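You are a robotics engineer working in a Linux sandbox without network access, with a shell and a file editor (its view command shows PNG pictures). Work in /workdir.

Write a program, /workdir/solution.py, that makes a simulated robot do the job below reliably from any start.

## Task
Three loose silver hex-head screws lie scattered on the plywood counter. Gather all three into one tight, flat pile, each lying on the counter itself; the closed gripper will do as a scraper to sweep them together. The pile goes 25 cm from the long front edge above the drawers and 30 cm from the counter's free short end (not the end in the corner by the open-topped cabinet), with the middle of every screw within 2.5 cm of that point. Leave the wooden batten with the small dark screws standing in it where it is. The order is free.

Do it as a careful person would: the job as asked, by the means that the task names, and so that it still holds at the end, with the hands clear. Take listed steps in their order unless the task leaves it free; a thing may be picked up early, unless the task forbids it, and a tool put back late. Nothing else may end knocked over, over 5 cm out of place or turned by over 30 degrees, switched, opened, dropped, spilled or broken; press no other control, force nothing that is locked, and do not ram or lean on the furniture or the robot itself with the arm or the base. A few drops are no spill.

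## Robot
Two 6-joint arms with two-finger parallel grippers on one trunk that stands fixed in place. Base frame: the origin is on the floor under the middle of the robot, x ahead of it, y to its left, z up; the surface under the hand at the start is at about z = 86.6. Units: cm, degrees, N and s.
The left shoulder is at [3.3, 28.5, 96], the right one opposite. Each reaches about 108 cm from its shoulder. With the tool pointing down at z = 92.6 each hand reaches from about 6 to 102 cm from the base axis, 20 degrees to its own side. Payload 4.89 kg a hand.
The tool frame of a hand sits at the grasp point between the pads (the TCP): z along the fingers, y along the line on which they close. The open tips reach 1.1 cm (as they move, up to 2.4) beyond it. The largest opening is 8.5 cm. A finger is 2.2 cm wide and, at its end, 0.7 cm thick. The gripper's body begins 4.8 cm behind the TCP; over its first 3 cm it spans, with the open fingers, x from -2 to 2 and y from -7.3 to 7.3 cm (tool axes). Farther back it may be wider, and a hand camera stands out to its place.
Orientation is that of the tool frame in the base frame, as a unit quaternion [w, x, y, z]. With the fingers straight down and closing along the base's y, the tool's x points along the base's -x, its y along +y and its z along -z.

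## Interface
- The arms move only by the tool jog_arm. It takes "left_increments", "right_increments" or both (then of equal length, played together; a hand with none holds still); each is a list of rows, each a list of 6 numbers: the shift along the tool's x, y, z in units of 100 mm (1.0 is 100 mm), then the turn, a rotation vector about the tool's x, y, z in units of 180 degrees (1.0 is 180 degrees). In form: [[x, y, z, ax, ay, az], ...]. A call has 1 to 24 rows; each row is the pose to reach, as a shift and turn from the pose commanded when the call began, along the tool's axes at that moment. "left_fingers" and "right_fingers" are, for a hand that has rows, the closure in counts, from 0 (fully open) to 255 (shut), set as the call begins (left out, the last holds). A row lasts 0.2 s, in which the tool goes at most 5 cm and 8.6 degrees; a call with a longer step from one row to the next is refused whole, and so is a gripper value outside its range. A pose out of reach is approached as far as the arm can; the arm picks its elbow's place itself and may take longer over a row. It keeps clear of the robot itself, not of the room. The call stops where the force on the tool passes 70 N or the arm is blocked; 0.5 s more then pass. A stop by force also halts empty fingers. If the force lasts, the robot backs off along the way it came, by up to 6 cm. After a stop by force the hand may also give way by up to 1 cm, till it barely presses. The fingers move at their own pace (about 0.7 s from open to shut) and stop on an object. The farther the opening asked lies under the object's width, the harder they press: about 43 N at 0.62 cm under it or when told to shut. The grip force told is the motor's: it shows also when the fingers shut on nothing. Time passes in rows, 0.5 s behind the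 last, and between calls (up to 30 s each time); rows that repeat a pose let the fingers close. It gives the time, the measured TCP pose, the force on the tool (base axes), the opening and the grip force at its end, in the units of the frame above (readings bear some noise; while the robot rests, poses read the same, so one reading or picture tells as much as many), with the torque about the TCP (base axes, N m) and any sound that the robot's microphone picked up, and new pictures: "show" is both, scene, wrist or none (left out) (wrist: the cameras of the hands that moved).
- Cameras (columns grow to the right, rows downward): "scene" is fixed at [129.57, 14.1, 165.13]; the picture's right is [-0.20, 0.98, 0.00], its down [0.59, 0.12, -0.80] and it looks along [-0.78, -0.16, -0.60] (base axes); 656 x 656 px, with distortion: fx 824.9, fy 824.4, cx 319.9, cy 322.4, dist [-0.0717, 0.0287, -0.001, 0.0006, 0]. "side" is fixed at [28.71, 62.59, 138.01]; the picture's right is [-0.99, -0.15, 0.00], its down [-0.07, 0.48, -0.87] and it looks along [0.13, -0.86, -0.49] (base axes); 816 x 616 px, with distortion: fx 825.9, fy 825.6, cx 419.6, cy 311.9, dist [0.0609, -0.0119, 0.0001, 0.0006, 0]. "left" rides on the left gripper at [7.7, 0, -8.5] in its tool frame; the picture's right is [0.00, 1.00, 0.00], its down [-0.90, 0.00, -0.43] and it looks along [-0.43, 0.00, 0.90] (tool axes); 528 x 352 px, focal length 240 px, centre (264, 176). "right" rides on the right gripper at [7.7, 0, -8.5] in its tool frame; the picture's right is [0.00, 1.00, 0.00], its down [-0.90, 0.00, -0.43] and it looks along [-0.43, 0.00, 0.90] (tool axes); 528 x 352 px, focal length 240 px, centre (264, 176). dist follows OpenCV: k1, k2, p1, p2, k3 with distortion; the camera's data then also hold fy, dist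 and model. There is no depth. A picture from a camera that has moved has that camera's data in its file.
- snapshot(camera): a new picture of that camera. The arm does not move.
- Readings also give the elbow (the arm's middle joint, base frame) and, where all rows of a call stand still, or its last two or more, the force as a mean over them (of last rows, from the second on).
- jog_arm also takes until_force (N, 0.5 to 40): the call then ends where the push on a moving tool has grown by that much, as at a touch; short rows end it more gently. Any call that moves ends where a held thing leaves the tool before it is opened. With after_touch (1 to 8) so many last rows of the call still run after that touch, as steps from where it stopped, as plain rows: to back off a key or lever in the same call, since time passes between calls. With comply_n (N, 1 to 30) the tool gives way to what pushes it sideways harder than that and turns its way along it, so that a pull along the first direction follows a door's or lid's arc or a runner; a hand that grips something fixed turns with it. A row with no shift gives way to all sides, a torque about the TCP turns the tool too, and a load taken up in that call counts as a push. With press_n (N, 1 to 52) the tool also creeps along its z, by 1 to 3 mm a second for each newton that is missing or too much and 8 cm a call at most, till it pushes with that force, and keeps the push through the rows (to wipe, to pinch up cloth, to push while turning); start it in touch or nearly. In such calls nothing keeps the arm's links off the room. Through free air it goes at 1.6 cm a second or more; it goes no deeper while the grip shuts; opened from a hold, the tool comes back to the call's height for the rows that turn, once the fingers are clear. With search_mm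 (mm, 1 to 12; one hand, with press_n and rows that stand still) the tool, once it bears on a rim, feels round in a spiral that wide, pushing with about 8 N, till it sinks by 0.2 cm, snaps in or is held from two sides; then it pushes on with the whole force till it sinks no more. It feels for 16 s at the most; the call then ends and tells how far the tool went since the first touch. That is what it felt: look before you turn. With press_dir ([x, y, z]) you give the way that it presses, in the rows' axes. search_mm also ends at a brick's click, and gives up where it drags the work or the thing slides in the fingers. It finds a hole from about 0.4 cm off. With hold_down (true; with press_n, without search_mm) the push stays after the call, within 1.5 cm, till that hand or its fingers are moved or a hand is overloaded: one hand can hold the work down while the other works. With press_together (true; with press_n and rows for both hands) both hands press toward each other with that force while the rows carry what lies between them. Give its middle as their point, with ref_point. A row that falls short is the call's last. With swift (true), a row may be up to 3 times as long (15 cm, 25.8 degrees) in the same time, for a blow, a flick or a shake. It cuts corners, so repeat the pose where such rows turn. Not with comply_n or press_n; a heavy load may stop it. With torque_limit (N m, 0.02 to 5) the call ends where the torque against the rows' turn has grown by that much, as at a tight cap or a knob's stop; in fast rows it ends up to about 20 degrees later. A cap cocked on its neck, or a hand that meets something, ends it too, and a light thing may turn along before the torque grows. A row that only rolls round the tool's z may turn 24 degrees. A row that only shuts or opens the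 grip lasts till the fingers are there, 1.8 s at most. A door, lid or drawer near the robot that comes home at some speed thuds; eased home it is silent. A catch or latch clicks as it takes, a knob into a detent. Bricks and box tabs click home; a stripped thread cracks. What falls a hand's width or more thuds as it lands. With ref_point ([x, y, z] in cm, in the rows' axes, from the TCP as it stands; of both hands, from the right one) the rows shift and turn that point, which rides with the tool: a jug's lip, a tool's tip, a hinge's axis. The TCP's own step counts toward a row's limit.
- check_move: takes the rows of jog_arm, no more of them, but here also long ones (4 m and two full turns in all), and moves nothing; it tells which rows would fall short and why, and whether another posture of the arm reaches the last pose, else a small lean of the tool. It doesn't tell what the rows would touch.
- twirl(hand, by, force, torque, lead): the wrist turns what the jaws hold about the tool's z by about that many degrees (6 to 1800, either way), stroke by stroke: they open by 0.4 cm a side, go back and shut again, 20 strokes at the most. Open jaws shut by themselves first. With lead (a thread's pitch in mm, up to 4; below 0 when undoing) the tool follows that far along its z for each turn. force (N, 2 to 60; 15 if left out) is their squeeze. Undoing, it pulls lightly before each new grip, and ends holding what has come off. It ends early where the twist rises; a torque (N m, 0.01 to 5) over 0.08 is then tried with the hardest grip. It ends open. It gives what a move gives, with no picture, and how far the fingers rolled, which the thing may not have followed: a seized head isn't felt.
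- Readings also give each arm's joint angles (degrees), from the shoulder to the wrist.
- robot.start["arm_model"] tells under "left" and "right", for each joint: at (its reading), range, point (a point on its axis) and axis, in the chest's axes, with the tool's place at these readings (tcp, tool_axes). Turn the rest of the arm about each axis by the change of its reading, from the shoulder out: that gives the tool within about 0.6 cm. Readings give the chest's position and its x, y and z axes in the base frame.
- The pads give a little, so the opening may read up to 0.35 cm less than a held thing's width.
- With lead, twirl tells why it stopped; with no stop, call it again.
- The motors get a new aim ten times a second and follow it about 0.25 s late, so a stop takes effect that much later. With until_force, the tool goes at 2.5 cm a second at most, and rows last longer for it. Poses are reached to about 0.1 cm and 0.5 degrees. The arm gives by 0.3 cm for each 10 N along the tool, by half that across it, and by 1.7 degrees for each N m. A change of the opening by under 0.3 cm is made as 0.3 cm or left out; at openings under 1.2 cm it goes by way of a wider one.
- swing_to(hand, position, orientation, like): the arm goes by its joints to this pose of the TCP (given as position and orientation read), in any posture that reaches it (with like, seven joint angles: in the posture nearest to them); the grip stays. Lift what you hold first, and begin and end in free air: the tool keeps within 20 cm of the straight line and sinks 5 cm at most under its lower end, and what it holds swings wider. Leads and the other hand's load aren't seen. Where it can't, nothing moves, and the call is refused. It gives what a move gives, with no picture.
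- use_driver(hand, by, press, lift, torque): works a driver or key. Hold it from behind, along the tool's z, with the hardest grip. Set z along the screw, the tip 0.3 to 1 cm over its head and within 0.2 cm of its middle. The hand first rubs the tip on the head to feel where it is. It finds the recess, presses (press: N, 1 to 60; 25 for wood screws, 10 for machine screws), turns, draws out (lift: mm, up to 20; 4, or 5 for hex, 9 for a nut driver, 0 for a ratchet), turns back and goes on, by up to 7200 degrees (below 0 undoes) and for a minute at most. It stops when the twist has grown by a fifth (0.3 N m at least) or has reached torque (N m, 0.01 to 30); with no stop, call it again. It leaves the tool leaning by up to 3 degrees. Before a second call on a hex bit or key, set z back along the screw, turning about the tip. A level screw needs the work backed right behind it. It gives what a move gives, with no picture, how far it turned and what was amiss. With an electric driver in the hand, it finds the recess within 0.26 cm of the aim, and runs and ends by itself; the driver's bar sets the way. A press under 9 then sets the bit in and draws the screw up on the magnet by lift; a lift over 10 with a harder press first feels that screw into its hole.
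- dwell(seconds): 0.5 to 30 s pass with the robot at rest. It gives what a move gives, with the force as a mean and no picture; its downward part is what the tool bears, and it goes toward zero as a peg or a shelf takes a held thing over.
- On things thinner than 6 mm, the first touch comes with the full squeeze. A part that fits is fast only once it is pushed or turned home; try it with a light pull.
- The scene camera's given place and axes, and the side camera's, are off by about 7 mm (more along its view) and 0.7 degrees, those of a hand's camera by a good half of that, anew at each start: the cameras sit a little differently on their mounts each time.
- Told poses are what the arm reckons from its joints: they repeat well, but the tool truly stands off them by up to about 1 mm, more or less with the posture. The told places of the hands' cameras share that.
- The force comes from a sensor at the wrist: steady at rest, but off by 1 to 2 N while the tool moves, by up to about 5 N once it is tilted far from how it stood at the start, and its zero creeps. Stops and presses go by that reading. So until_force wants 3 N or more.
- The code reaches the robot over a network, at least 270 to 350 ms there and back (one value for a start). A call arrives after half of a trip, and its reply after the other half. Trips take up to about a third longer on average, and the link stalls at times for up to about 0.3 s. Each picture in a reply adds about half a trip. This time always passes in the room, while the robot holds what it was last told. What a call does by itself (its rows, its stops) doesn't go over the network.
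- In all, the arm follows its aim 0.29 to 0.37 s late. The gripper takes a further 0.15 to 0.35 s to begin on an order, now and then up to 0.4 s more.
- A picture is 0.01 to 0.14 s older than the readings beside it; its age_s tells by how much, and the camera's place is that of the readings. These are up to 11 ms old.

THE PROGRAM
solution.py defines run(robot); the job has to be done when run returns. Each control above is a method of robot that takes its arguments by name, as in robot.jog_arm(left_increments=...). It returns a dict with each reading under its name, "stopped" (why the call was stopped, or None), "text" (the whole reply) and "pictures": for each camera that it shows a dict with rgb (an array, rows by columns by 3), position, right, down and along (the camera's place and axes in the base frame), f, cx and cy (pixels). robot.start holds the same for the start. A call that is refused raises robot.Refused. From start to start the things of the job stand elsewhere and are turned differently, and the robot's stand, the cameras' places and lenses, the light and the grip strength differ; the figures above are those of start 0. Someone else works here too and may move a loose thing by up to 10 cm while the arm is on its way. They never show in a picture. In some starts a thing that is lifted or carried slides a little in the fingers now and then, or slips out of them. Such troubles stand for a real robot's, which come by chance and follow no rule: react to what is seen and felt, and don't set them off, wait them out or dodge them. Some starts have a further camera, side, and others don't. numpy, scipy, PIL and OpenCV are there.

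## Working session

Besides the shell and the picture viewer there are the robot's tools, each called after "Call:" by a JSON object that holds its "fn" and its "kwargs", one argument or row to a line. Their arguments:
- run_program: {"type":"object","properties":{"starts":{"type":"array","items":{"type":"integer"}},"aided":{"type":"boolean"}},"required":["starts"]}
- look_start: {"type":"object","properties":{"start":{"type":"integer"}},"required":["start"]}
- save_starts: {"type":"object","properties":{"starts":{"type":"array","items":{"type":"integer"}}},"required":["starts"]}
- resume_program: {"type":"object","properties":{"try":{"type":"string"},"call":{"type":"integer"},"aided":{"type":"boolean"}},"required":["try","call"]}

Start 0 reads:
time: 0.0
left_position: [57.68, 18.18, 110.1]
left_orientation: [0.0, 0.0, 1.0, -0.001]
left_ft_force: [0.0, 0.0, 0.0]
left_ft_torque: [0.0, 0.0, 0.0]
left_width: 8.51
left_grasp_force: 0.0
left_joint angles: [11.1, 8.4, 0.0, 87.0, 95.5, 90.0, 11.1]
left_elbow: [11.99, 40.1, 138.01]
right_position: [51.22, -22.79, 115.57]
right_orientation: [0.0, 0.0, 1.0, 0.0]
right_ft_force: [0.0, 0.0, 0.0]
right_ft_torque: [0.0, 0.0, 0.0]
right_width: 8.51
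right_grasp_force: 0.0
right_joint angles: [7.2, -2.6, 0.0, 90.6, 88.0, 90.0, 7.2]
right_elbow: [3.99, -41.5, 138.5]
chest position: [-0.0, -0.01, 96.0]
chest axes: [[1.0, 0.0, 0.0], [0.0, 1.0, 0.0], [0.0, 0.0, 1.0]]
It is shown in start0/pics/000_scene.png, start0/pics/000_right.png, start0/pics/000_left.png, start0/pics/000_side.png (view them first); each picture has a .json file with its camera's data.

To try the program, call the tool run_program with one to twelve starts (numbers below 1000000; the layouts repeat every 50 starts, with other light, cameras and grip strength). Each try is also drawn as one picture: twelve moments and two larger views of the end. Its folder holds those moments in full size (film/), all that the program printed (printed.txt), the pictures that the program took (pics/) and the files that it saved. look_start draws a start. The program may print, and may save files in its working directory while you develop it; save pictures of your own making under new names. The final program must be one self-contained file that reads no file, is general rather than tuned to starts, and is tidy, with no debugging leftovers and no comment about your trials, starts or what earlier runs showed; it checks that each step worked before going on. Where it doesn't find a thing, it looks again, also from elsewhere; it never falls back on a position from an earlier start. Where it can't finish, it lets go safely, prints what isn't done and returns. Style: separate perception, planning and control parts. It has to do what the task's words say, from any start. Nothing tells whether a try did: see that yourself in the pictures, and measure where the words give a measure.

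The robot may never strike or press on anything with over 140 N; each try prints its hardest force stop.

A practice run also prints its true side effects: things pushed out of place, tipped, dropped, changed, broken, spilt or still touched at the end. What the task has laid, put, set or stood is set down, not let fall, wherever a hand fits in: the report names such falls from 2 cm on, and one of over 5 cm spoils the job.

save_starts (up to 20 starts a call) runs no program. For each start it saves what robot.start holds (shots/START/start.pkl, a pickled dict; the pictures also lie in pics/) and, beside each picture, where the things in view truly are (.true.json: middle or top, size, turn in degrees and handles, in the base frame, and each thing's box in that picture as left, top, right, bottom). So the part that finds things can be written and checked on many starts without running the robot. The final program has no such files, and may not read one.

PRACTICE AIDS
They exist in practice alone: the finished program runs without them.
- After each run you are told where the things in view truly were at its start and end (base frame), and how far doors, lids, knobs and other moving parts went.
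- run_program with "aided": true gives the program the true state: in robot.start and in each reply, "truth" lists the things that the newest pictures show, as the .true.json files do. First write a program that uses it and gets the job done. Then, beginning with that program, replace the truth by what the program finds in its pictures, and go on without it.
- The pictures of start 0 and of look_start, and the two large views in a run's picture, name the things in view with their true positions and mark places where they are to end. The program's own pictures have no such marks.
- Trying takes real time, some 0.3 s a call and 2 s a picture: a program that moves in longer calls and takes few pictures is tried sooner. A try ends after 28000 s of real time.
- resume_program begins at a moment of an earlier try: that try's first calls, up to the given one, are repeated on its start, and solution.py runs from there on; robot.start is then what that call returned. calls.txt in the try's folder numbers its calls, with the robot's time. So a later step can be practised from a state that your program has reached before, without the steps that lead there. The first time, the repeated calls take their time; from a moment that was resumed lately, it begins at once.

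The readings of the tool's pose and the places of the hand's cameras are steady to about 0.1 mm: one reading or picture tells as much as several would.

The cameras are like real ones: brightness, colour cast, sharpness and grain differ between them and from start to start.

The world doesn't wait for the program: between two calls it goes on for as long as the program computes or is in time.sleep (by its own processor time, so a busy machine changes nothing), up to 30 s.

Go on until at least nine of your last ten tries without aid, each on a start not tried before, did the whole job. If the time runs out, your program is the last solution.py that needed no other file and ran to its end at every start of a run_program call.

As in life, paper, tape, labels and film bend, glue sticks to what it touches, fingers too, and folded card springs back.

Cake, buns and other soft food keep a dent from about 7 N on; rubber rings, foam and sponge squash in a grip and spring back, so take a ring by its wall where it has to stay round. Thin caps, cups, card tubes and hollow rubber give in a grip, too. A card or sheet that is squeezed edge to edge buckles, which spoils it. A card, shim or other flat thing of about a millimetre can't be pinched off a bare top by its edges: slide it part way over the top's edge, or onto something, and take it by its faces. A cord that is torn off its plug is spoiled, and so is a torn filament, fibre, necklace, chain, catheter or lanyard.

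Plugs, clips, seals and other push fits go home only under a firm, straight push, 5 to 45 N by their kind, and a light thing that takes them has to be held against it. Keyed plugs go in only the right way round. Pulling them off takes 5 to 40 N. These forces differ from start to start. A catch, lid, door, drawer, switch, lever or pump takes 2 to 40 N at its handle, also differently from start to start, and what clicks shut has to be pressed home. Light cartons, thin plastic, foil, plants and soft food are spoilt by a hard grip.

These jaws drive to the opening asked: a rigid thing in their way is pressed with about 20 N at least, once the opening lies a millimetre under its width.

```bash
cd /workdir; ls -laR . | head -50; cat start0/pics/*.json; nproc; free -g; python3 -c "import cv2, scipy, numpy; print(cv2.__version__, scipy.__version__, numpy.__version__)"
```

```text
.:
total 16
drwxr-xr-x  4 agent agent 4096 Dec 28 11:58 .
drwxr-xr-x 22 root  root  4096 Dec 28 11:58 ..
drwxr-xr-x  2 agent agent 4096 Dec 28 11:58 pics
drwxr-xr-x  3 agent agent 4096 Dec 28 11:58 start0

./pics:
total 8
drwxr-xr-x 2 agent agent 4096 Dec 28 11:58 .
drwxr-xr-x 4 agent agent 4096 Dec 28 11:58 ..

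./start0:
total 12
drwxr-xr-x 3 agent agent 4096 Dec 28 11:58 .
drwxr-xr-x 4 agent agent 4096 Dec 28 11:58 ..
drwxr-xr-x 2 agent agent 4096 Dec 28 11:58 pics

./start0/pics:
total 1468
drwxr-xr-x 2 agent agent   4096 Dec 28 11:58 .
drwxr-xr-x 3 agent agent   4096 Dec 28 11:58 ..
-rw-r--r-- 1 agent agent    192 Jan  1  1970 000_left.json
-rw-r--r-- 1 agent agent 242259 Jan  1  1970 000_left.png
-rw-r--r-- 1 agent agent    193 Jan  1  1970 000_right.json
-rw-r--r-- 1 agent agent 215511 Jan  1  1970 000_right.png
-rw-r--r-- 1 agent agent    274 Jan  1  1970 000_scene.json
-rw-r--r-- 1 agent agent 495462 Jan  1  1970 000_scene.png
-rw-r--r-- 1 agent agent    274 Jan  1  1970 000_side.json
-rw-r--r-- 1 agent agent 519978 Jan  1  1970 000_side.png
{"position": [49.96, 18.22, 118.46], "right": [-0.0005, 1.0, -0.0002], "down": [0.902, 0.0006, 0.4318], "along": [0.4318, 0.0001, -0.902], "f": 239.6, "cx": 264.0, "cy": 176.0, "age_s": 0.047}{"position": [43.46, -22.79, 124.11], "right": [0.0006, 1.0, 0.0014], "down": [0.9026, -0.0012, 0.4306], "along": [0.4306, 0.001, -0.9026], "f": 239.6, "cx": 264.0, "cy": 176.0, "age_s": 0.023}{"position": [129.57, 14.1, 165.13], "right": [-0.2021, 0.9794, 0.0], "down": [0.5881, 0.1214, -0.7997], "along": [-0.7832, -0.1616, -0.6005], "f": 824.9, "cx": 319.9, "cy": 322.4, "fy": 824.4, "dist": [-0.0717, 0.0287, -0.001, 0.0006, 0], "model": "radial", "age_s": 0.044}{"position": [28.71, 62.59, 138.01], "right": [-0.9887, -0.1499, 0.0], "down": [-0.0729, 0.4808, -0.8738], "along": [0.131, -0.8639, -0.4863], "f": 825.9, "cx": 419.6, "cy": 311.9, "fy": 825.6, "dist": [0.0609, -0.0119, 0.0001, 0.0006, 0], "model": "radial", "age_s": 0.051}2
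               total        used        free      shared  buff/cache   available
Mem:               3           0           3           0           0           3
Swap:              0           0           0
4.12.0 1.16.1 2.3.5
```

View /workdir/start0/pics/000_scene.png

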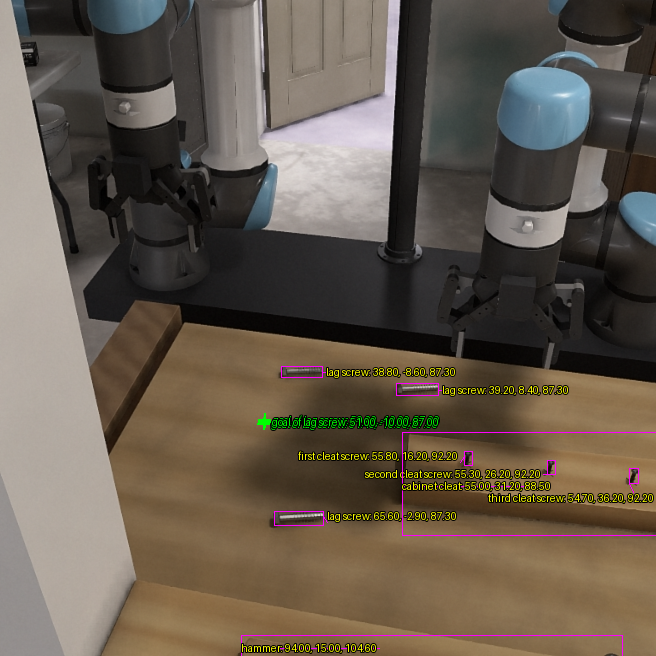

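View /workdir/start0/pics/000_side.png

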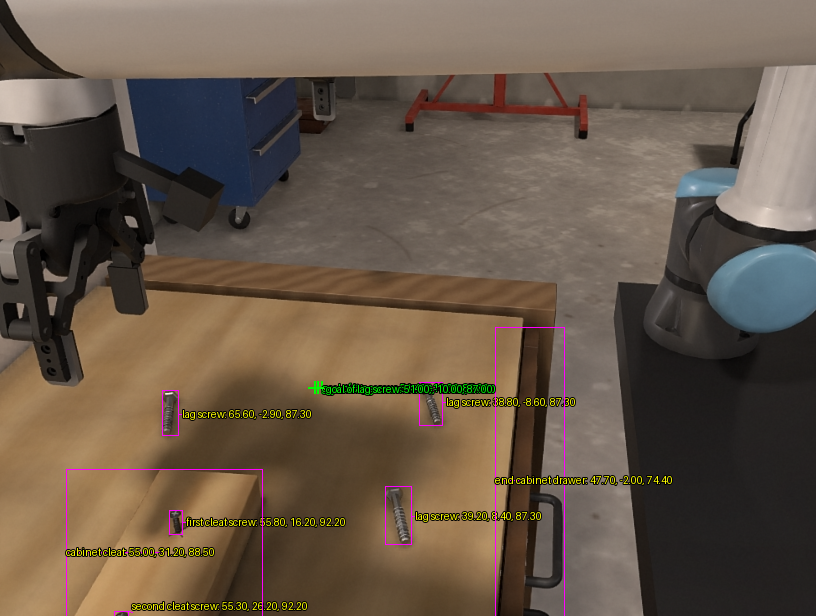

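View /workdir/start0/pics/000_left.png

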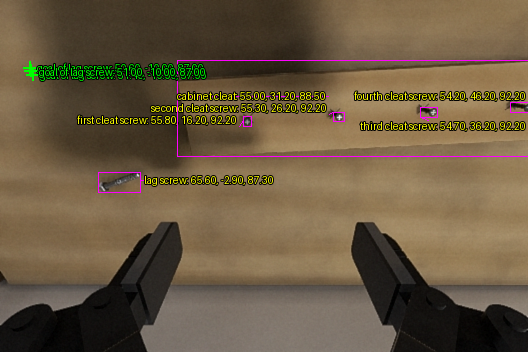

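View /workdir/start0/pics/000_right.png

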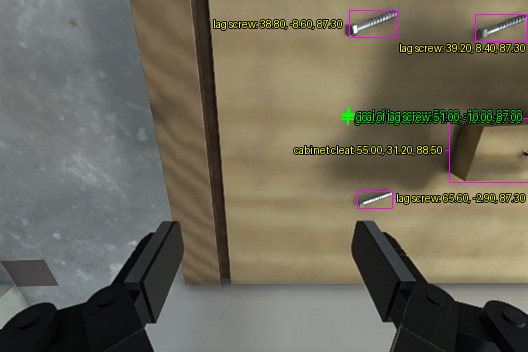

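Call:
{"fn": "save_starts", "kwargs": {
  "starts": [0,1,2,3,4,5,6,7,8,9,10,11,12,13,14,15,16,17,18,19]
}}

```text
shots/0: start.pkl, pics/000_scene.true.json, pics/000_right.true.json, pics/000_left.true.json, pics/000_side.true.json
shots/1: start.pkl, pics/000_scene.true.json, pics/000_right.true.json, pics/000_left.true.json, pics/000_side.true.json
shots/2: start.pkl, pics/000_scene.true.json, pics/000_right.true.json, pics/000_left.true.json, pics/000_side.true.json
shots/3: start.pkl, pics/000_scene.true.json, pics/000_right.true.json, pics/000_left.true.json, pics/000_side.true.json
shots/4: start.pkl, pics/000_scene.true.json, pics/000_right.true.json, pics/000_left.true.json, pics/000_side.true.json
shots/5: start.pkl, pics/000_scene.true.json, pics/000_right.true.json, pics/000_left.true.json, pics/000_side.true.json
shots/6: start.pkl, pics/000_scene.true.json, pics/000_right.true.json, pics/000_left.true.json, pics/000_side.true.json
shots/7: start.pkl, pics/000_scene.true.json, pics/000_right.true.json, pics/000_left.true.json, pics/000_side.true.json
shots/8: start.pkl, pics/000_scene.true.json, pics/000_right.true.json, pics/000_left.true.json, pics/000_side.true.json
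shots/9: start.pkl, pics/000_scene.true.json, pics/000_right.true.json, pics/000_left.true.json, pics/000_side.true.json
shots/10: start.pkl, pics/000_scene.true.json, pics/000_right.true.json, pics/000_left.true.json, pics/000_side.true.json
shots/11: start.pkl, pics/000_scene.true.json, pics/000_right.true.json, pics/000_left.true.json, pics/000_side.true.json
shots/12: start.pkl, pics/000_scene.true.json, pics/000_right.true.json, pics/000_left.true.json, pics/000_side.true.json
shots/13: start.pkl, pics/000_scene.true.json, pics/000_right.true.json, pics/000_left.true.json, pics/000_side.true.json
shots/14: start.pkl, pics/000_scene.true.json, pics/000_right.true.json, pics/000_left.true.json, pics/000_side.true.json
shots/15: start.pkl, pics/000_scene.true.json, pics/000_right.true.json, pics/000_left.true.json, pics/000_side.true.json
shots/16: start.pkl, pics/000_scene.true.json, pics/000_right.true.json, pics/000_left.true.json, pics/000_side.true.json
shots/17: start.pkl, pics/000_scene.true.json, pics/000_right.true.json, pics/000_left.true.json, pics/000_side.true.json
shots/18: start.pkl, pics/000_scene.true.json, pics/000_right.true.json, pics/000_left.true.json, pics/000_side.true.json
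shots/19: start.pkl, pics/000_scene.true.json, pics/000_right.true.json, pics/000_left.true.json, pics/000_side.true.json
```

```bash
cd /workdir; ls shots/0 shots/0/pics; cat shots/0/pics/000_scene.true.json; echo; cat shots/0/pics/000_side.true.json; echo; python3 -c "
import pickle
s=pickle.load(open('shots/0/start.pkl','rb'))
for k,v in s.items():
    if k=='pictures':
        for c,p in v.items(): print(c,{a:(b if a!='rgb' else b.shape) for a,b in p.items()})
    else: print(k,':',v)
"
```

```text
shots/0:
pics
start.pkl

shots/0/pics:
000_left.json
000_left.png
000_left.true.json
000_right.json
000_right.png
000_right.true.json
000_scene.json
000_scene.png
000_scene.true.json
000_side.json
000_side.png
000_side.true.json
{"time_s": 0.0, "things": [{"name": "lag screw", "centre": [38.8, -8.6, 87.3], "size": [6.0, 1.6, 1.6], "yaw": 110.0, "tilt": 2, "foot_top_z": [86.4, 88.2], "box": [281, 366, 322, 377]}, {"name": "lag screw", "centre": [39.2, 8.4, 87.3], "size": [6.0, 1.6, 1.6], "yaw": 110.0, "tilt": 2, "foot_top_z": [86.4, 88.2], "box": [396, 383, 438, 395]}, {"name": "lag screw", "centre": [65.6, -2.9, 87.3], "size": [6.0, 1.6, 1.6], "yaw": 110.0, "tilt": 2, "foot_top_z": [86.4, 88.2], "box": [274, 511, 323, 525]}, {"name": "first cleat screw", "centre": [55.8, 16.2, 92.2], "moves": "slides", "axis": [0.0, 0.0, -1.0], "now": 0.0, "shut_open": [0.0, 1.8], "box": [464, 451, 472, 465]}, {"name": "second cleat screw", "centre": [55.3, 26.2, 92.2], "moves": "slides", "axis": [0.0, 0.0, -1.0], "now": 0.0, "shut_open": [0.0, 1.8], "box": [547, 460, 555, 474]}, {"name": "cabinet cleat", "centre": [55.0, 31.2, 88.5], "size": [45.0, 8.9, 3.8], "yaw": 93.0, "tilt": 0, "foot_top_z": [86.6, 90.4], "box": [402, 432, 661, 535]}, {"name": "third cleat screw", "centre": [54.7,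 36.2, 92.2], "moves": "slides", "axis": [0.0, 0.0, -1.0], "now": 0.0, "shut_open": [0.0, 1.8], "box": [629, 468, 638, 483]}, {"name": "fourth cleat screw", "centre": [54.2, 46.2, 92.2], "moves": "slides", "axis": [0.0, 0.0, -1.0], "now": 0.0, "shut_open": [0.0, 1.8]}, {"name": "hammer", "centre": [94.0, 15.0, 104.6], "size": [31.0, 10.6, 3.1], "yaw": 92.0, "tilt": 0, "foot_top_z": [103.0, 106.1], "handles": [[94.2, 8.0, 104.3]], "box": [241, 635, 622, 663]}, {"name": "end cabinet drawer", "centre": [47.7, -2.0, 74.4], "handles": [[24.7, -2.0, 76.5]], "moves": "slides", "axis": [-1.0, 0.0, 0.0], "now": 0.0, "shut_open": [0.0, 42.0]}]}
{"time_s": 0.0, "things": [{"name": "lag screw", "centre": [38.8, -8.6, 87.3], "size": [6.0, 1.6, 1.6], "yaw": 110.0, "tilt": 2, "foot_top_z": [86.4, 88.2], "box": [419, 382, 442, 425]}, {"name": "lag screw", "centre": [39.2, 8.4, 87.3], "size": [6.0, 1.6, 1.6], "yaw": 110.0, "tilt": 2, "foot_top_z": [86.4, 88.2], "box": [385, 486, 411, 544]}, {"name": "lag screw", "centre": [65.6, -2.9, 87.3], "size": [6.0, 1.6, 1.6], "yaw": 110.0, "tilt": 2, "foot_top_z": [86.4, 88.2], "box": [162, 390, 178, 435]}, {"name": "first cleat screw", "centre": [55.8, 16.2, 92.2], "moves": "slides", "axis": [0.0, 0.0, -1.0], "now": 0.0, "shut_open": [0.0, 1.8], "box": [169, 510, 182, 534]}, {"name": "second cleat screw", "centre": [55.3, 26.2, 92.2], "moves": "slides", "axis": [0.0, 0.0, -1.0], "now": 0.0, "shut_open": [0.0, 1.8], "box": [114, 611, 128, 629]}, {"name": "cabinet cleat", "centre": [55.0, 31.2, 88.5], "size": [45.0, 8.9, 3.8], "yaw": 93.0, "tilt": 0, "foot_top_z": [86.6, 90.4], "box": [66, 469, 262, 630]}, {"name": "third cleat screw", "centre": [54.7, 36.2, 92.2], "moves": "slides", "axis": [0.0, 0.0, -1.0], "now": 0.0, "shut_open": [0.0, 1.8]}, {"name":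 "fourth cleat screw", "centre": [54.2, 46.2, 92.2], "moves": "slides", "axis": [0.0, 0.0, -1.0], "now": 0.0, "shut_open": [0.0, 1.8]}, {"name": "hammer", "centre": [94.0, 15.0, 104.6], "size": [31.0, 10.6, 3.1], "yaw": 92.0, "tilt": 0, "foot_top_z": [103.0, 106.1], "handles": [[94.2, 8.0, 104.3]]}, {"name": "end cabinet drawer", "centre": [47.7, -2.0, 74.4], "handles": [[24.7, -2.0, 76.5]], "moves": "slides", "axis": [-1.0, 0.0, 0.0], "now": 0.0, "shut_open": [0.0, 42.0], "box": [495, 327, 564, 628]}]}
stopped : None
text : time: 0.0
left_position: [57.68, 18.18, 110.1]
left_orientation: [0.0, 0.0, 1.0, -0.001]
left_ft_force: [0.0, 0.0, 0.0]
left_ft_torque: [0.0, 0.0, 0.0]
left_width: 8.51
left_grasp_force: 0.0
left_joint angles: [11.1, 8.4, 0.0, 87.0, 95.5, 90.0, 11.1]
left_elbow: [11.99, 40.1, 138.01]
right_position: [51.22, -22.79, 115.57]
right_orientation: [0.0, 0.0, 1.0, 0.0]
right_ft_force: [0.0, 0.0, 0.0]
right_ft_torque: [0.0, 0.0, 0.0]
right_width: 8.51
right_grasp_force: 0.0
right_joint angles: [7.2, -2.6, 0.0, 90.6, 88.0, 90.0, 7.2]
right_elbow: [3.99, -41.5, 138.5]
chest position: [-0.0, -0.01, 96.0]
chest axes: [[1.0, 0.0, 0.0], [0.0, 1.0, 0.0], [0.0, 0.0, 1.0]]
time : 0.0
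left_position : [57.68, 18.18, 110.1]
left_orientation : [0.0, 0.0, 1.0, -0.001]
left_ft_force : [0.0, 0.0, 0.0]
left_ft_torque : [0.0, 0.0, 0.0]
left_width : 8.51
left_grasp_force : 0.0
left_joint angles : [11.1, 8.4, 0.0, 87.0, 95.5, 90.0, 11.1]
left_elbow : [11.99, 40.1, 138.01]
right_position : [51.22, -22.79, 115.57]
right_orientation : [0.0, 0.0, 1.0, 0.0]
right_ft_force : [0.0, 0.0, 0.0]
right_ft_torque : [0.0, 0.0, 0.0]
right_width : 8.51
right_grasp_force : 0.0
right_joint angles : [7.2, -2.6, 0.0, 90.6, 88.0, 90.0, 7.2]
right_elbow : [3.99, -41.5, 138.5]
chest position : [-0.0, -0.01, 96.0]
chest axes : [[1.0, 0.0, 0.0], [0.0, 1.0, 0.0], [0.0, 0.0, 1.0]]
scene {'position': array([129.57,  14.1 , 165.13]), 'right': array([-0.2021,  0.9794,  0.    ]), 'down': array([ 0.5881,  0.1214, -0.7997]), 'along': array([-0.7832, -0.1616, -0.6005]), 'f': 824.9, 'cx': 319.9, 'cy': 322.4, 'fy': 824.4, 'dist': array([-0.0717,  0.0287, -0.001 ,  0.0006,  0.    ]), 'model': 'radial', 'age_s': 0.044, 'rgb': (656, 656, 3)}
right {'position': array([ 43.46, -22.79, 124.11]), 'right': array([6.0e-04, 1.0e+00, 1.4e-03]), 'down': array([ 0.9026, -0.0012,  0.4306]), 'along': array([ 0.4306,  0.001 , -0.9026]), 'f': 239.6, 'cx': 264.0, 'cy': 176.0, 'age_s': 0.023, 'rgb': (352, 528, 3)}
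left {'position': array([ 49.96,  18.22, 118.46]), 'right': array([-5.e-04,  1.e+00, -2.e-04]), 'down': array([9.020e-01, 6.000e-04, 4.318e-01]), 'along': array([ 4.318e-01,  1.000e-04, -9.020e-01]), 'f': 239.6, 'cx': 264.0, 'cy': 176.0, 'age_s': 0.047, 'rgb': (352, 528, 3)}
side {'position': array([ 28.71,  62.59, 138.01]), 'right': array([-0.9887, -0.1499,  0.    ]), 'down': array([-0.0729,  0.4808, -0.8738]), 'along': array([ 0.131 , -0.8639, -0.4863]), 'f': 825.9, 'cx': 419.6, 'cy': 311.9, 'fy': 825.6, 'dist': array([ 0.0609, -0.0119,  0.0001,  0.0006,  0.    ]), 'model': 'radial', 'age_s': 0.051, 'rgb': (616, 816, 3)}
arm_model : {'left': {'at': [11.09, 8.44, 0.0, 87.03, 95.52, 89.96, 11.13], 'range': [[-170.0, 170.0], [-95.0, 112.0], [0.0, 0.0], [2.0, 164.0], [-66.0, 273.0], [-170.0, 170.0], [-175.0, 175.0]], 'point': [[6.0, 42.0, 0.0], [3.35, 28.46, 0.0], [3.35, 28.46, 0.0], [11.99, 40.11, 42.04], [50.28, 32.61, 38.3], [47.84, 20.15, 38.3], [57.66, 18.21, 28.31]], 'axis': [[0.0, 0.0, -1.0], [0.1923, 0.9813, 0.0], [0.0, 0.0, 0.0], [0.1923, 0.9813, 0.0], [-0.1923, -0.9813, 0.0], [0.9813, -0.1923, 0.0008], [-0.0007, 0.0009, 1.0]], 'slides': [False, False, False, False, False, False, False], 'tcp': [57.67, 18.2, 14.1], 'tool_axes': [[-1.0, -0.0007, -0.0007], [-0.0007, 1.0, -0.0009], [0.0007, -0.0009, -1.0]]}, 'right': {'at': [7.16, -2.56, 0.0, 90.63, 88.05, 89.97, 7.18], 'range': [[-170.0, 170.0], [-95.0, 112.0], [0.0, 0.0], [2.0, 164.0], [-66.0, 273.0], [-170.0, 170.0], [-175.0, 175.0]], 'point': [[6.0, -42.0, 0.0], [4.28, -28.31, 0.0], [4.28, -28.31, 0.0], [4.03, -41.54, 42.46], [42.9, -36.66, 43.78], [41.32, -24.06, 43.78], [51.24, -22.81, 33.77]], 'axis': [[0.0, 0.0, 1.0], [-0.1246, 0.9922, 0.0], [0.0, 0.0, 0.0], [-0.1246, 0.9922, 0.0], [0.1246, -0.9922, 0.0], [-0.9922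, -0.1246, 0.0004], [-0.0005, 0.0004, -1.0]], 'slides': [False, False, False, False, False, False, False], 'tcp': [51.23, -22.8, 19.57], 'tool_axes': [[-1.0, 0.0004, 0.0005], [0.0004, 1.0, 0.0004], [-0.0005, 0.0004, -1.0]]}}
```

Call:
{"fn": "save_starts", "kwargs": {
  "starts": [20,21,22,23,24,25,26,27,28,29,30,31,32,33,34,35,36,37,38,39]
}}

```text
shots/20: start.pkl, pics/000_scene.true.json, pics/000_right.true.json, pics/000_left.true.json, pics/000_side.true.json
shots/21: start.pkl, pics/000_scene.true.json, pics/000_right.true.json, pics/000_left.true.json, pics/000_side.true.json
shots/22: start.pkl, pics/000_scene.true.json, pics/000_right.true.json, pics/000_left.true.json, pics/000_side.true.json
shots/23: start.pkl, pics/000_scene.true.json, pics/000_right.true.json, pics/000_left.true.json, pics/000_side.true.json
shots/24: start.pkl, pics/000_scene.true.json, pics/000_right.true.json, pics/000_left.true.json, pics/000_side.true.json
shots/25: start.pkl, pics/000_scene.true.json, pics/000_right.true.json, pics/000_left.true.json, pics/000_side.true.json
shots/26: start.pkl, pics/000_scene.true.json, pics/000_right.true.json, pics/000_left.true.json, pics/000_side.true.json
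shots/27: start.pkl, pics/000_scene.true.json, pics/000_right.true.json, pics/000_left.true.json, pics/000_side.true.json
shots/28: start.pkl, pics/000_scene.true.json, pics/000_right.true.json, pics/000_left.true.json, pics/000_side.true.json
shots/29: start.pkl, pics/000_scene.true.json, pics/000_right.true.json, pics/000_left.true.json, pics/000_side.true.json
shots/30: start.pkl, pics/000_scene.true.json, pics/000_right.true.json, pics/000_left.true.json, pics/000_side.true.json
shots/31: start.pkl, pics/000_scene.true.json, pics/000_right.true.json, pics/000_left.true.json, pics/000_side.true.json
shots/32: start.pkl, pics/000_scene.true.json, pics/000_right.true.json, pics/000_left.true.json, pics/000_side.true.json
shots/33: start.pkl, pics/000_scene.true.json, pics/000_right.true.json, pics/000_left.true.json, pics/000_side.true.json
shots/34: start.pkl, pics/000_scene.true.json, pics/000_right.true.json, pics/000_left.true.json, pics/000_side.true.json
shots/35: start.pkl, pics/000_scene.true.json, pics/000_right.true.json, pics/000_left.true.json, pics/000_side.true.json
shots/36: start.pkl, pics/000_scene.true.json, pics/000_right.true.json, pics/000_left.true.json, pics/000_side.true.json
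shots/37: start.pkl, pics/000_scene.true.json, pics/000_right.true.json, pics/000_left.true.json, pics/000_side.true.json
shots/38: start.pkl, pics/000_scene.true.json, pics/000_right.true.json, pics/000_left.true.json, pics/000_side.true.json
shots/39: start.pkl, pics/000_scene.true.json, pics/000_right.true.json, pics/000_left.true.json, pics/000_side.true.json
```

```bash
cd /workdir; mkdir -p dev; cat > dev/summ.py <<'E'
import pickle,json,glob,sys,os
import numpy as np
for n in sorted(int(d) for d in os.listdir('shots')):
    s=pickle.load(open(f'shots/{n}/start.pkl','rb'))
    th={}
    for f in glob.glob(f'shots/{n}/pics/*.true.json'):
        for t in json.load(open(f))['things']:
            th[(t['name'],tuple(t['centre']))]=t
    print(n,list(s['pictures']),'L',s['left_position'],'R',s['right_position'],'chest',s['chest position'], 'scene',s['pictures']['scene']['position'])
    print('    ',[(t['centre'],t['yaw'],t['size'][0]) for t in th.values() if t['name']=='lag screw'])
    print('    ',[(t['name'],t['centre'],t.get('yaw'),t.get('axis'),t.get('handles')) for t in th.values() if 'screw' not in t['name']])
E
python3 dev/summ.py
```

```text
0 ['scene', 'right', 'left', 'side'] L [57.68, 18.18, 110.1] R [51.22, -22.79, 115.57] chest [-0.0, -0.01, 96.0] scene [129.57  14.1  165.13]
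     [([38.8, -8.6, 87.3], 110.0, 6.0), ([39.2, 8.4, 87.3], 110.0, 6.0), ([65.6, -2.9, 87.3], 110.0, 6.0)]
     [('cabinet cleat', [55.0, 31.2, 88.5], 93.0, None, None), ('hammer', [94.0, 15.0, 104.6], 92.0, None, [[94.2, 8.0, 104.3]]), ('end cabinet drawer', [47.7, -2.0, 74.4], None, [-1.0, 0.0, 0.0], [[24.7, -2.0, 76.5]])]Traceback (most recent call last):
  File "/workdir/dev/summ.py", line 8, in <module>
    th[(t['name'],tuple(t['centre']))]=t
                        ~^^^^^^^^^^
KeyError: 'centre'
```

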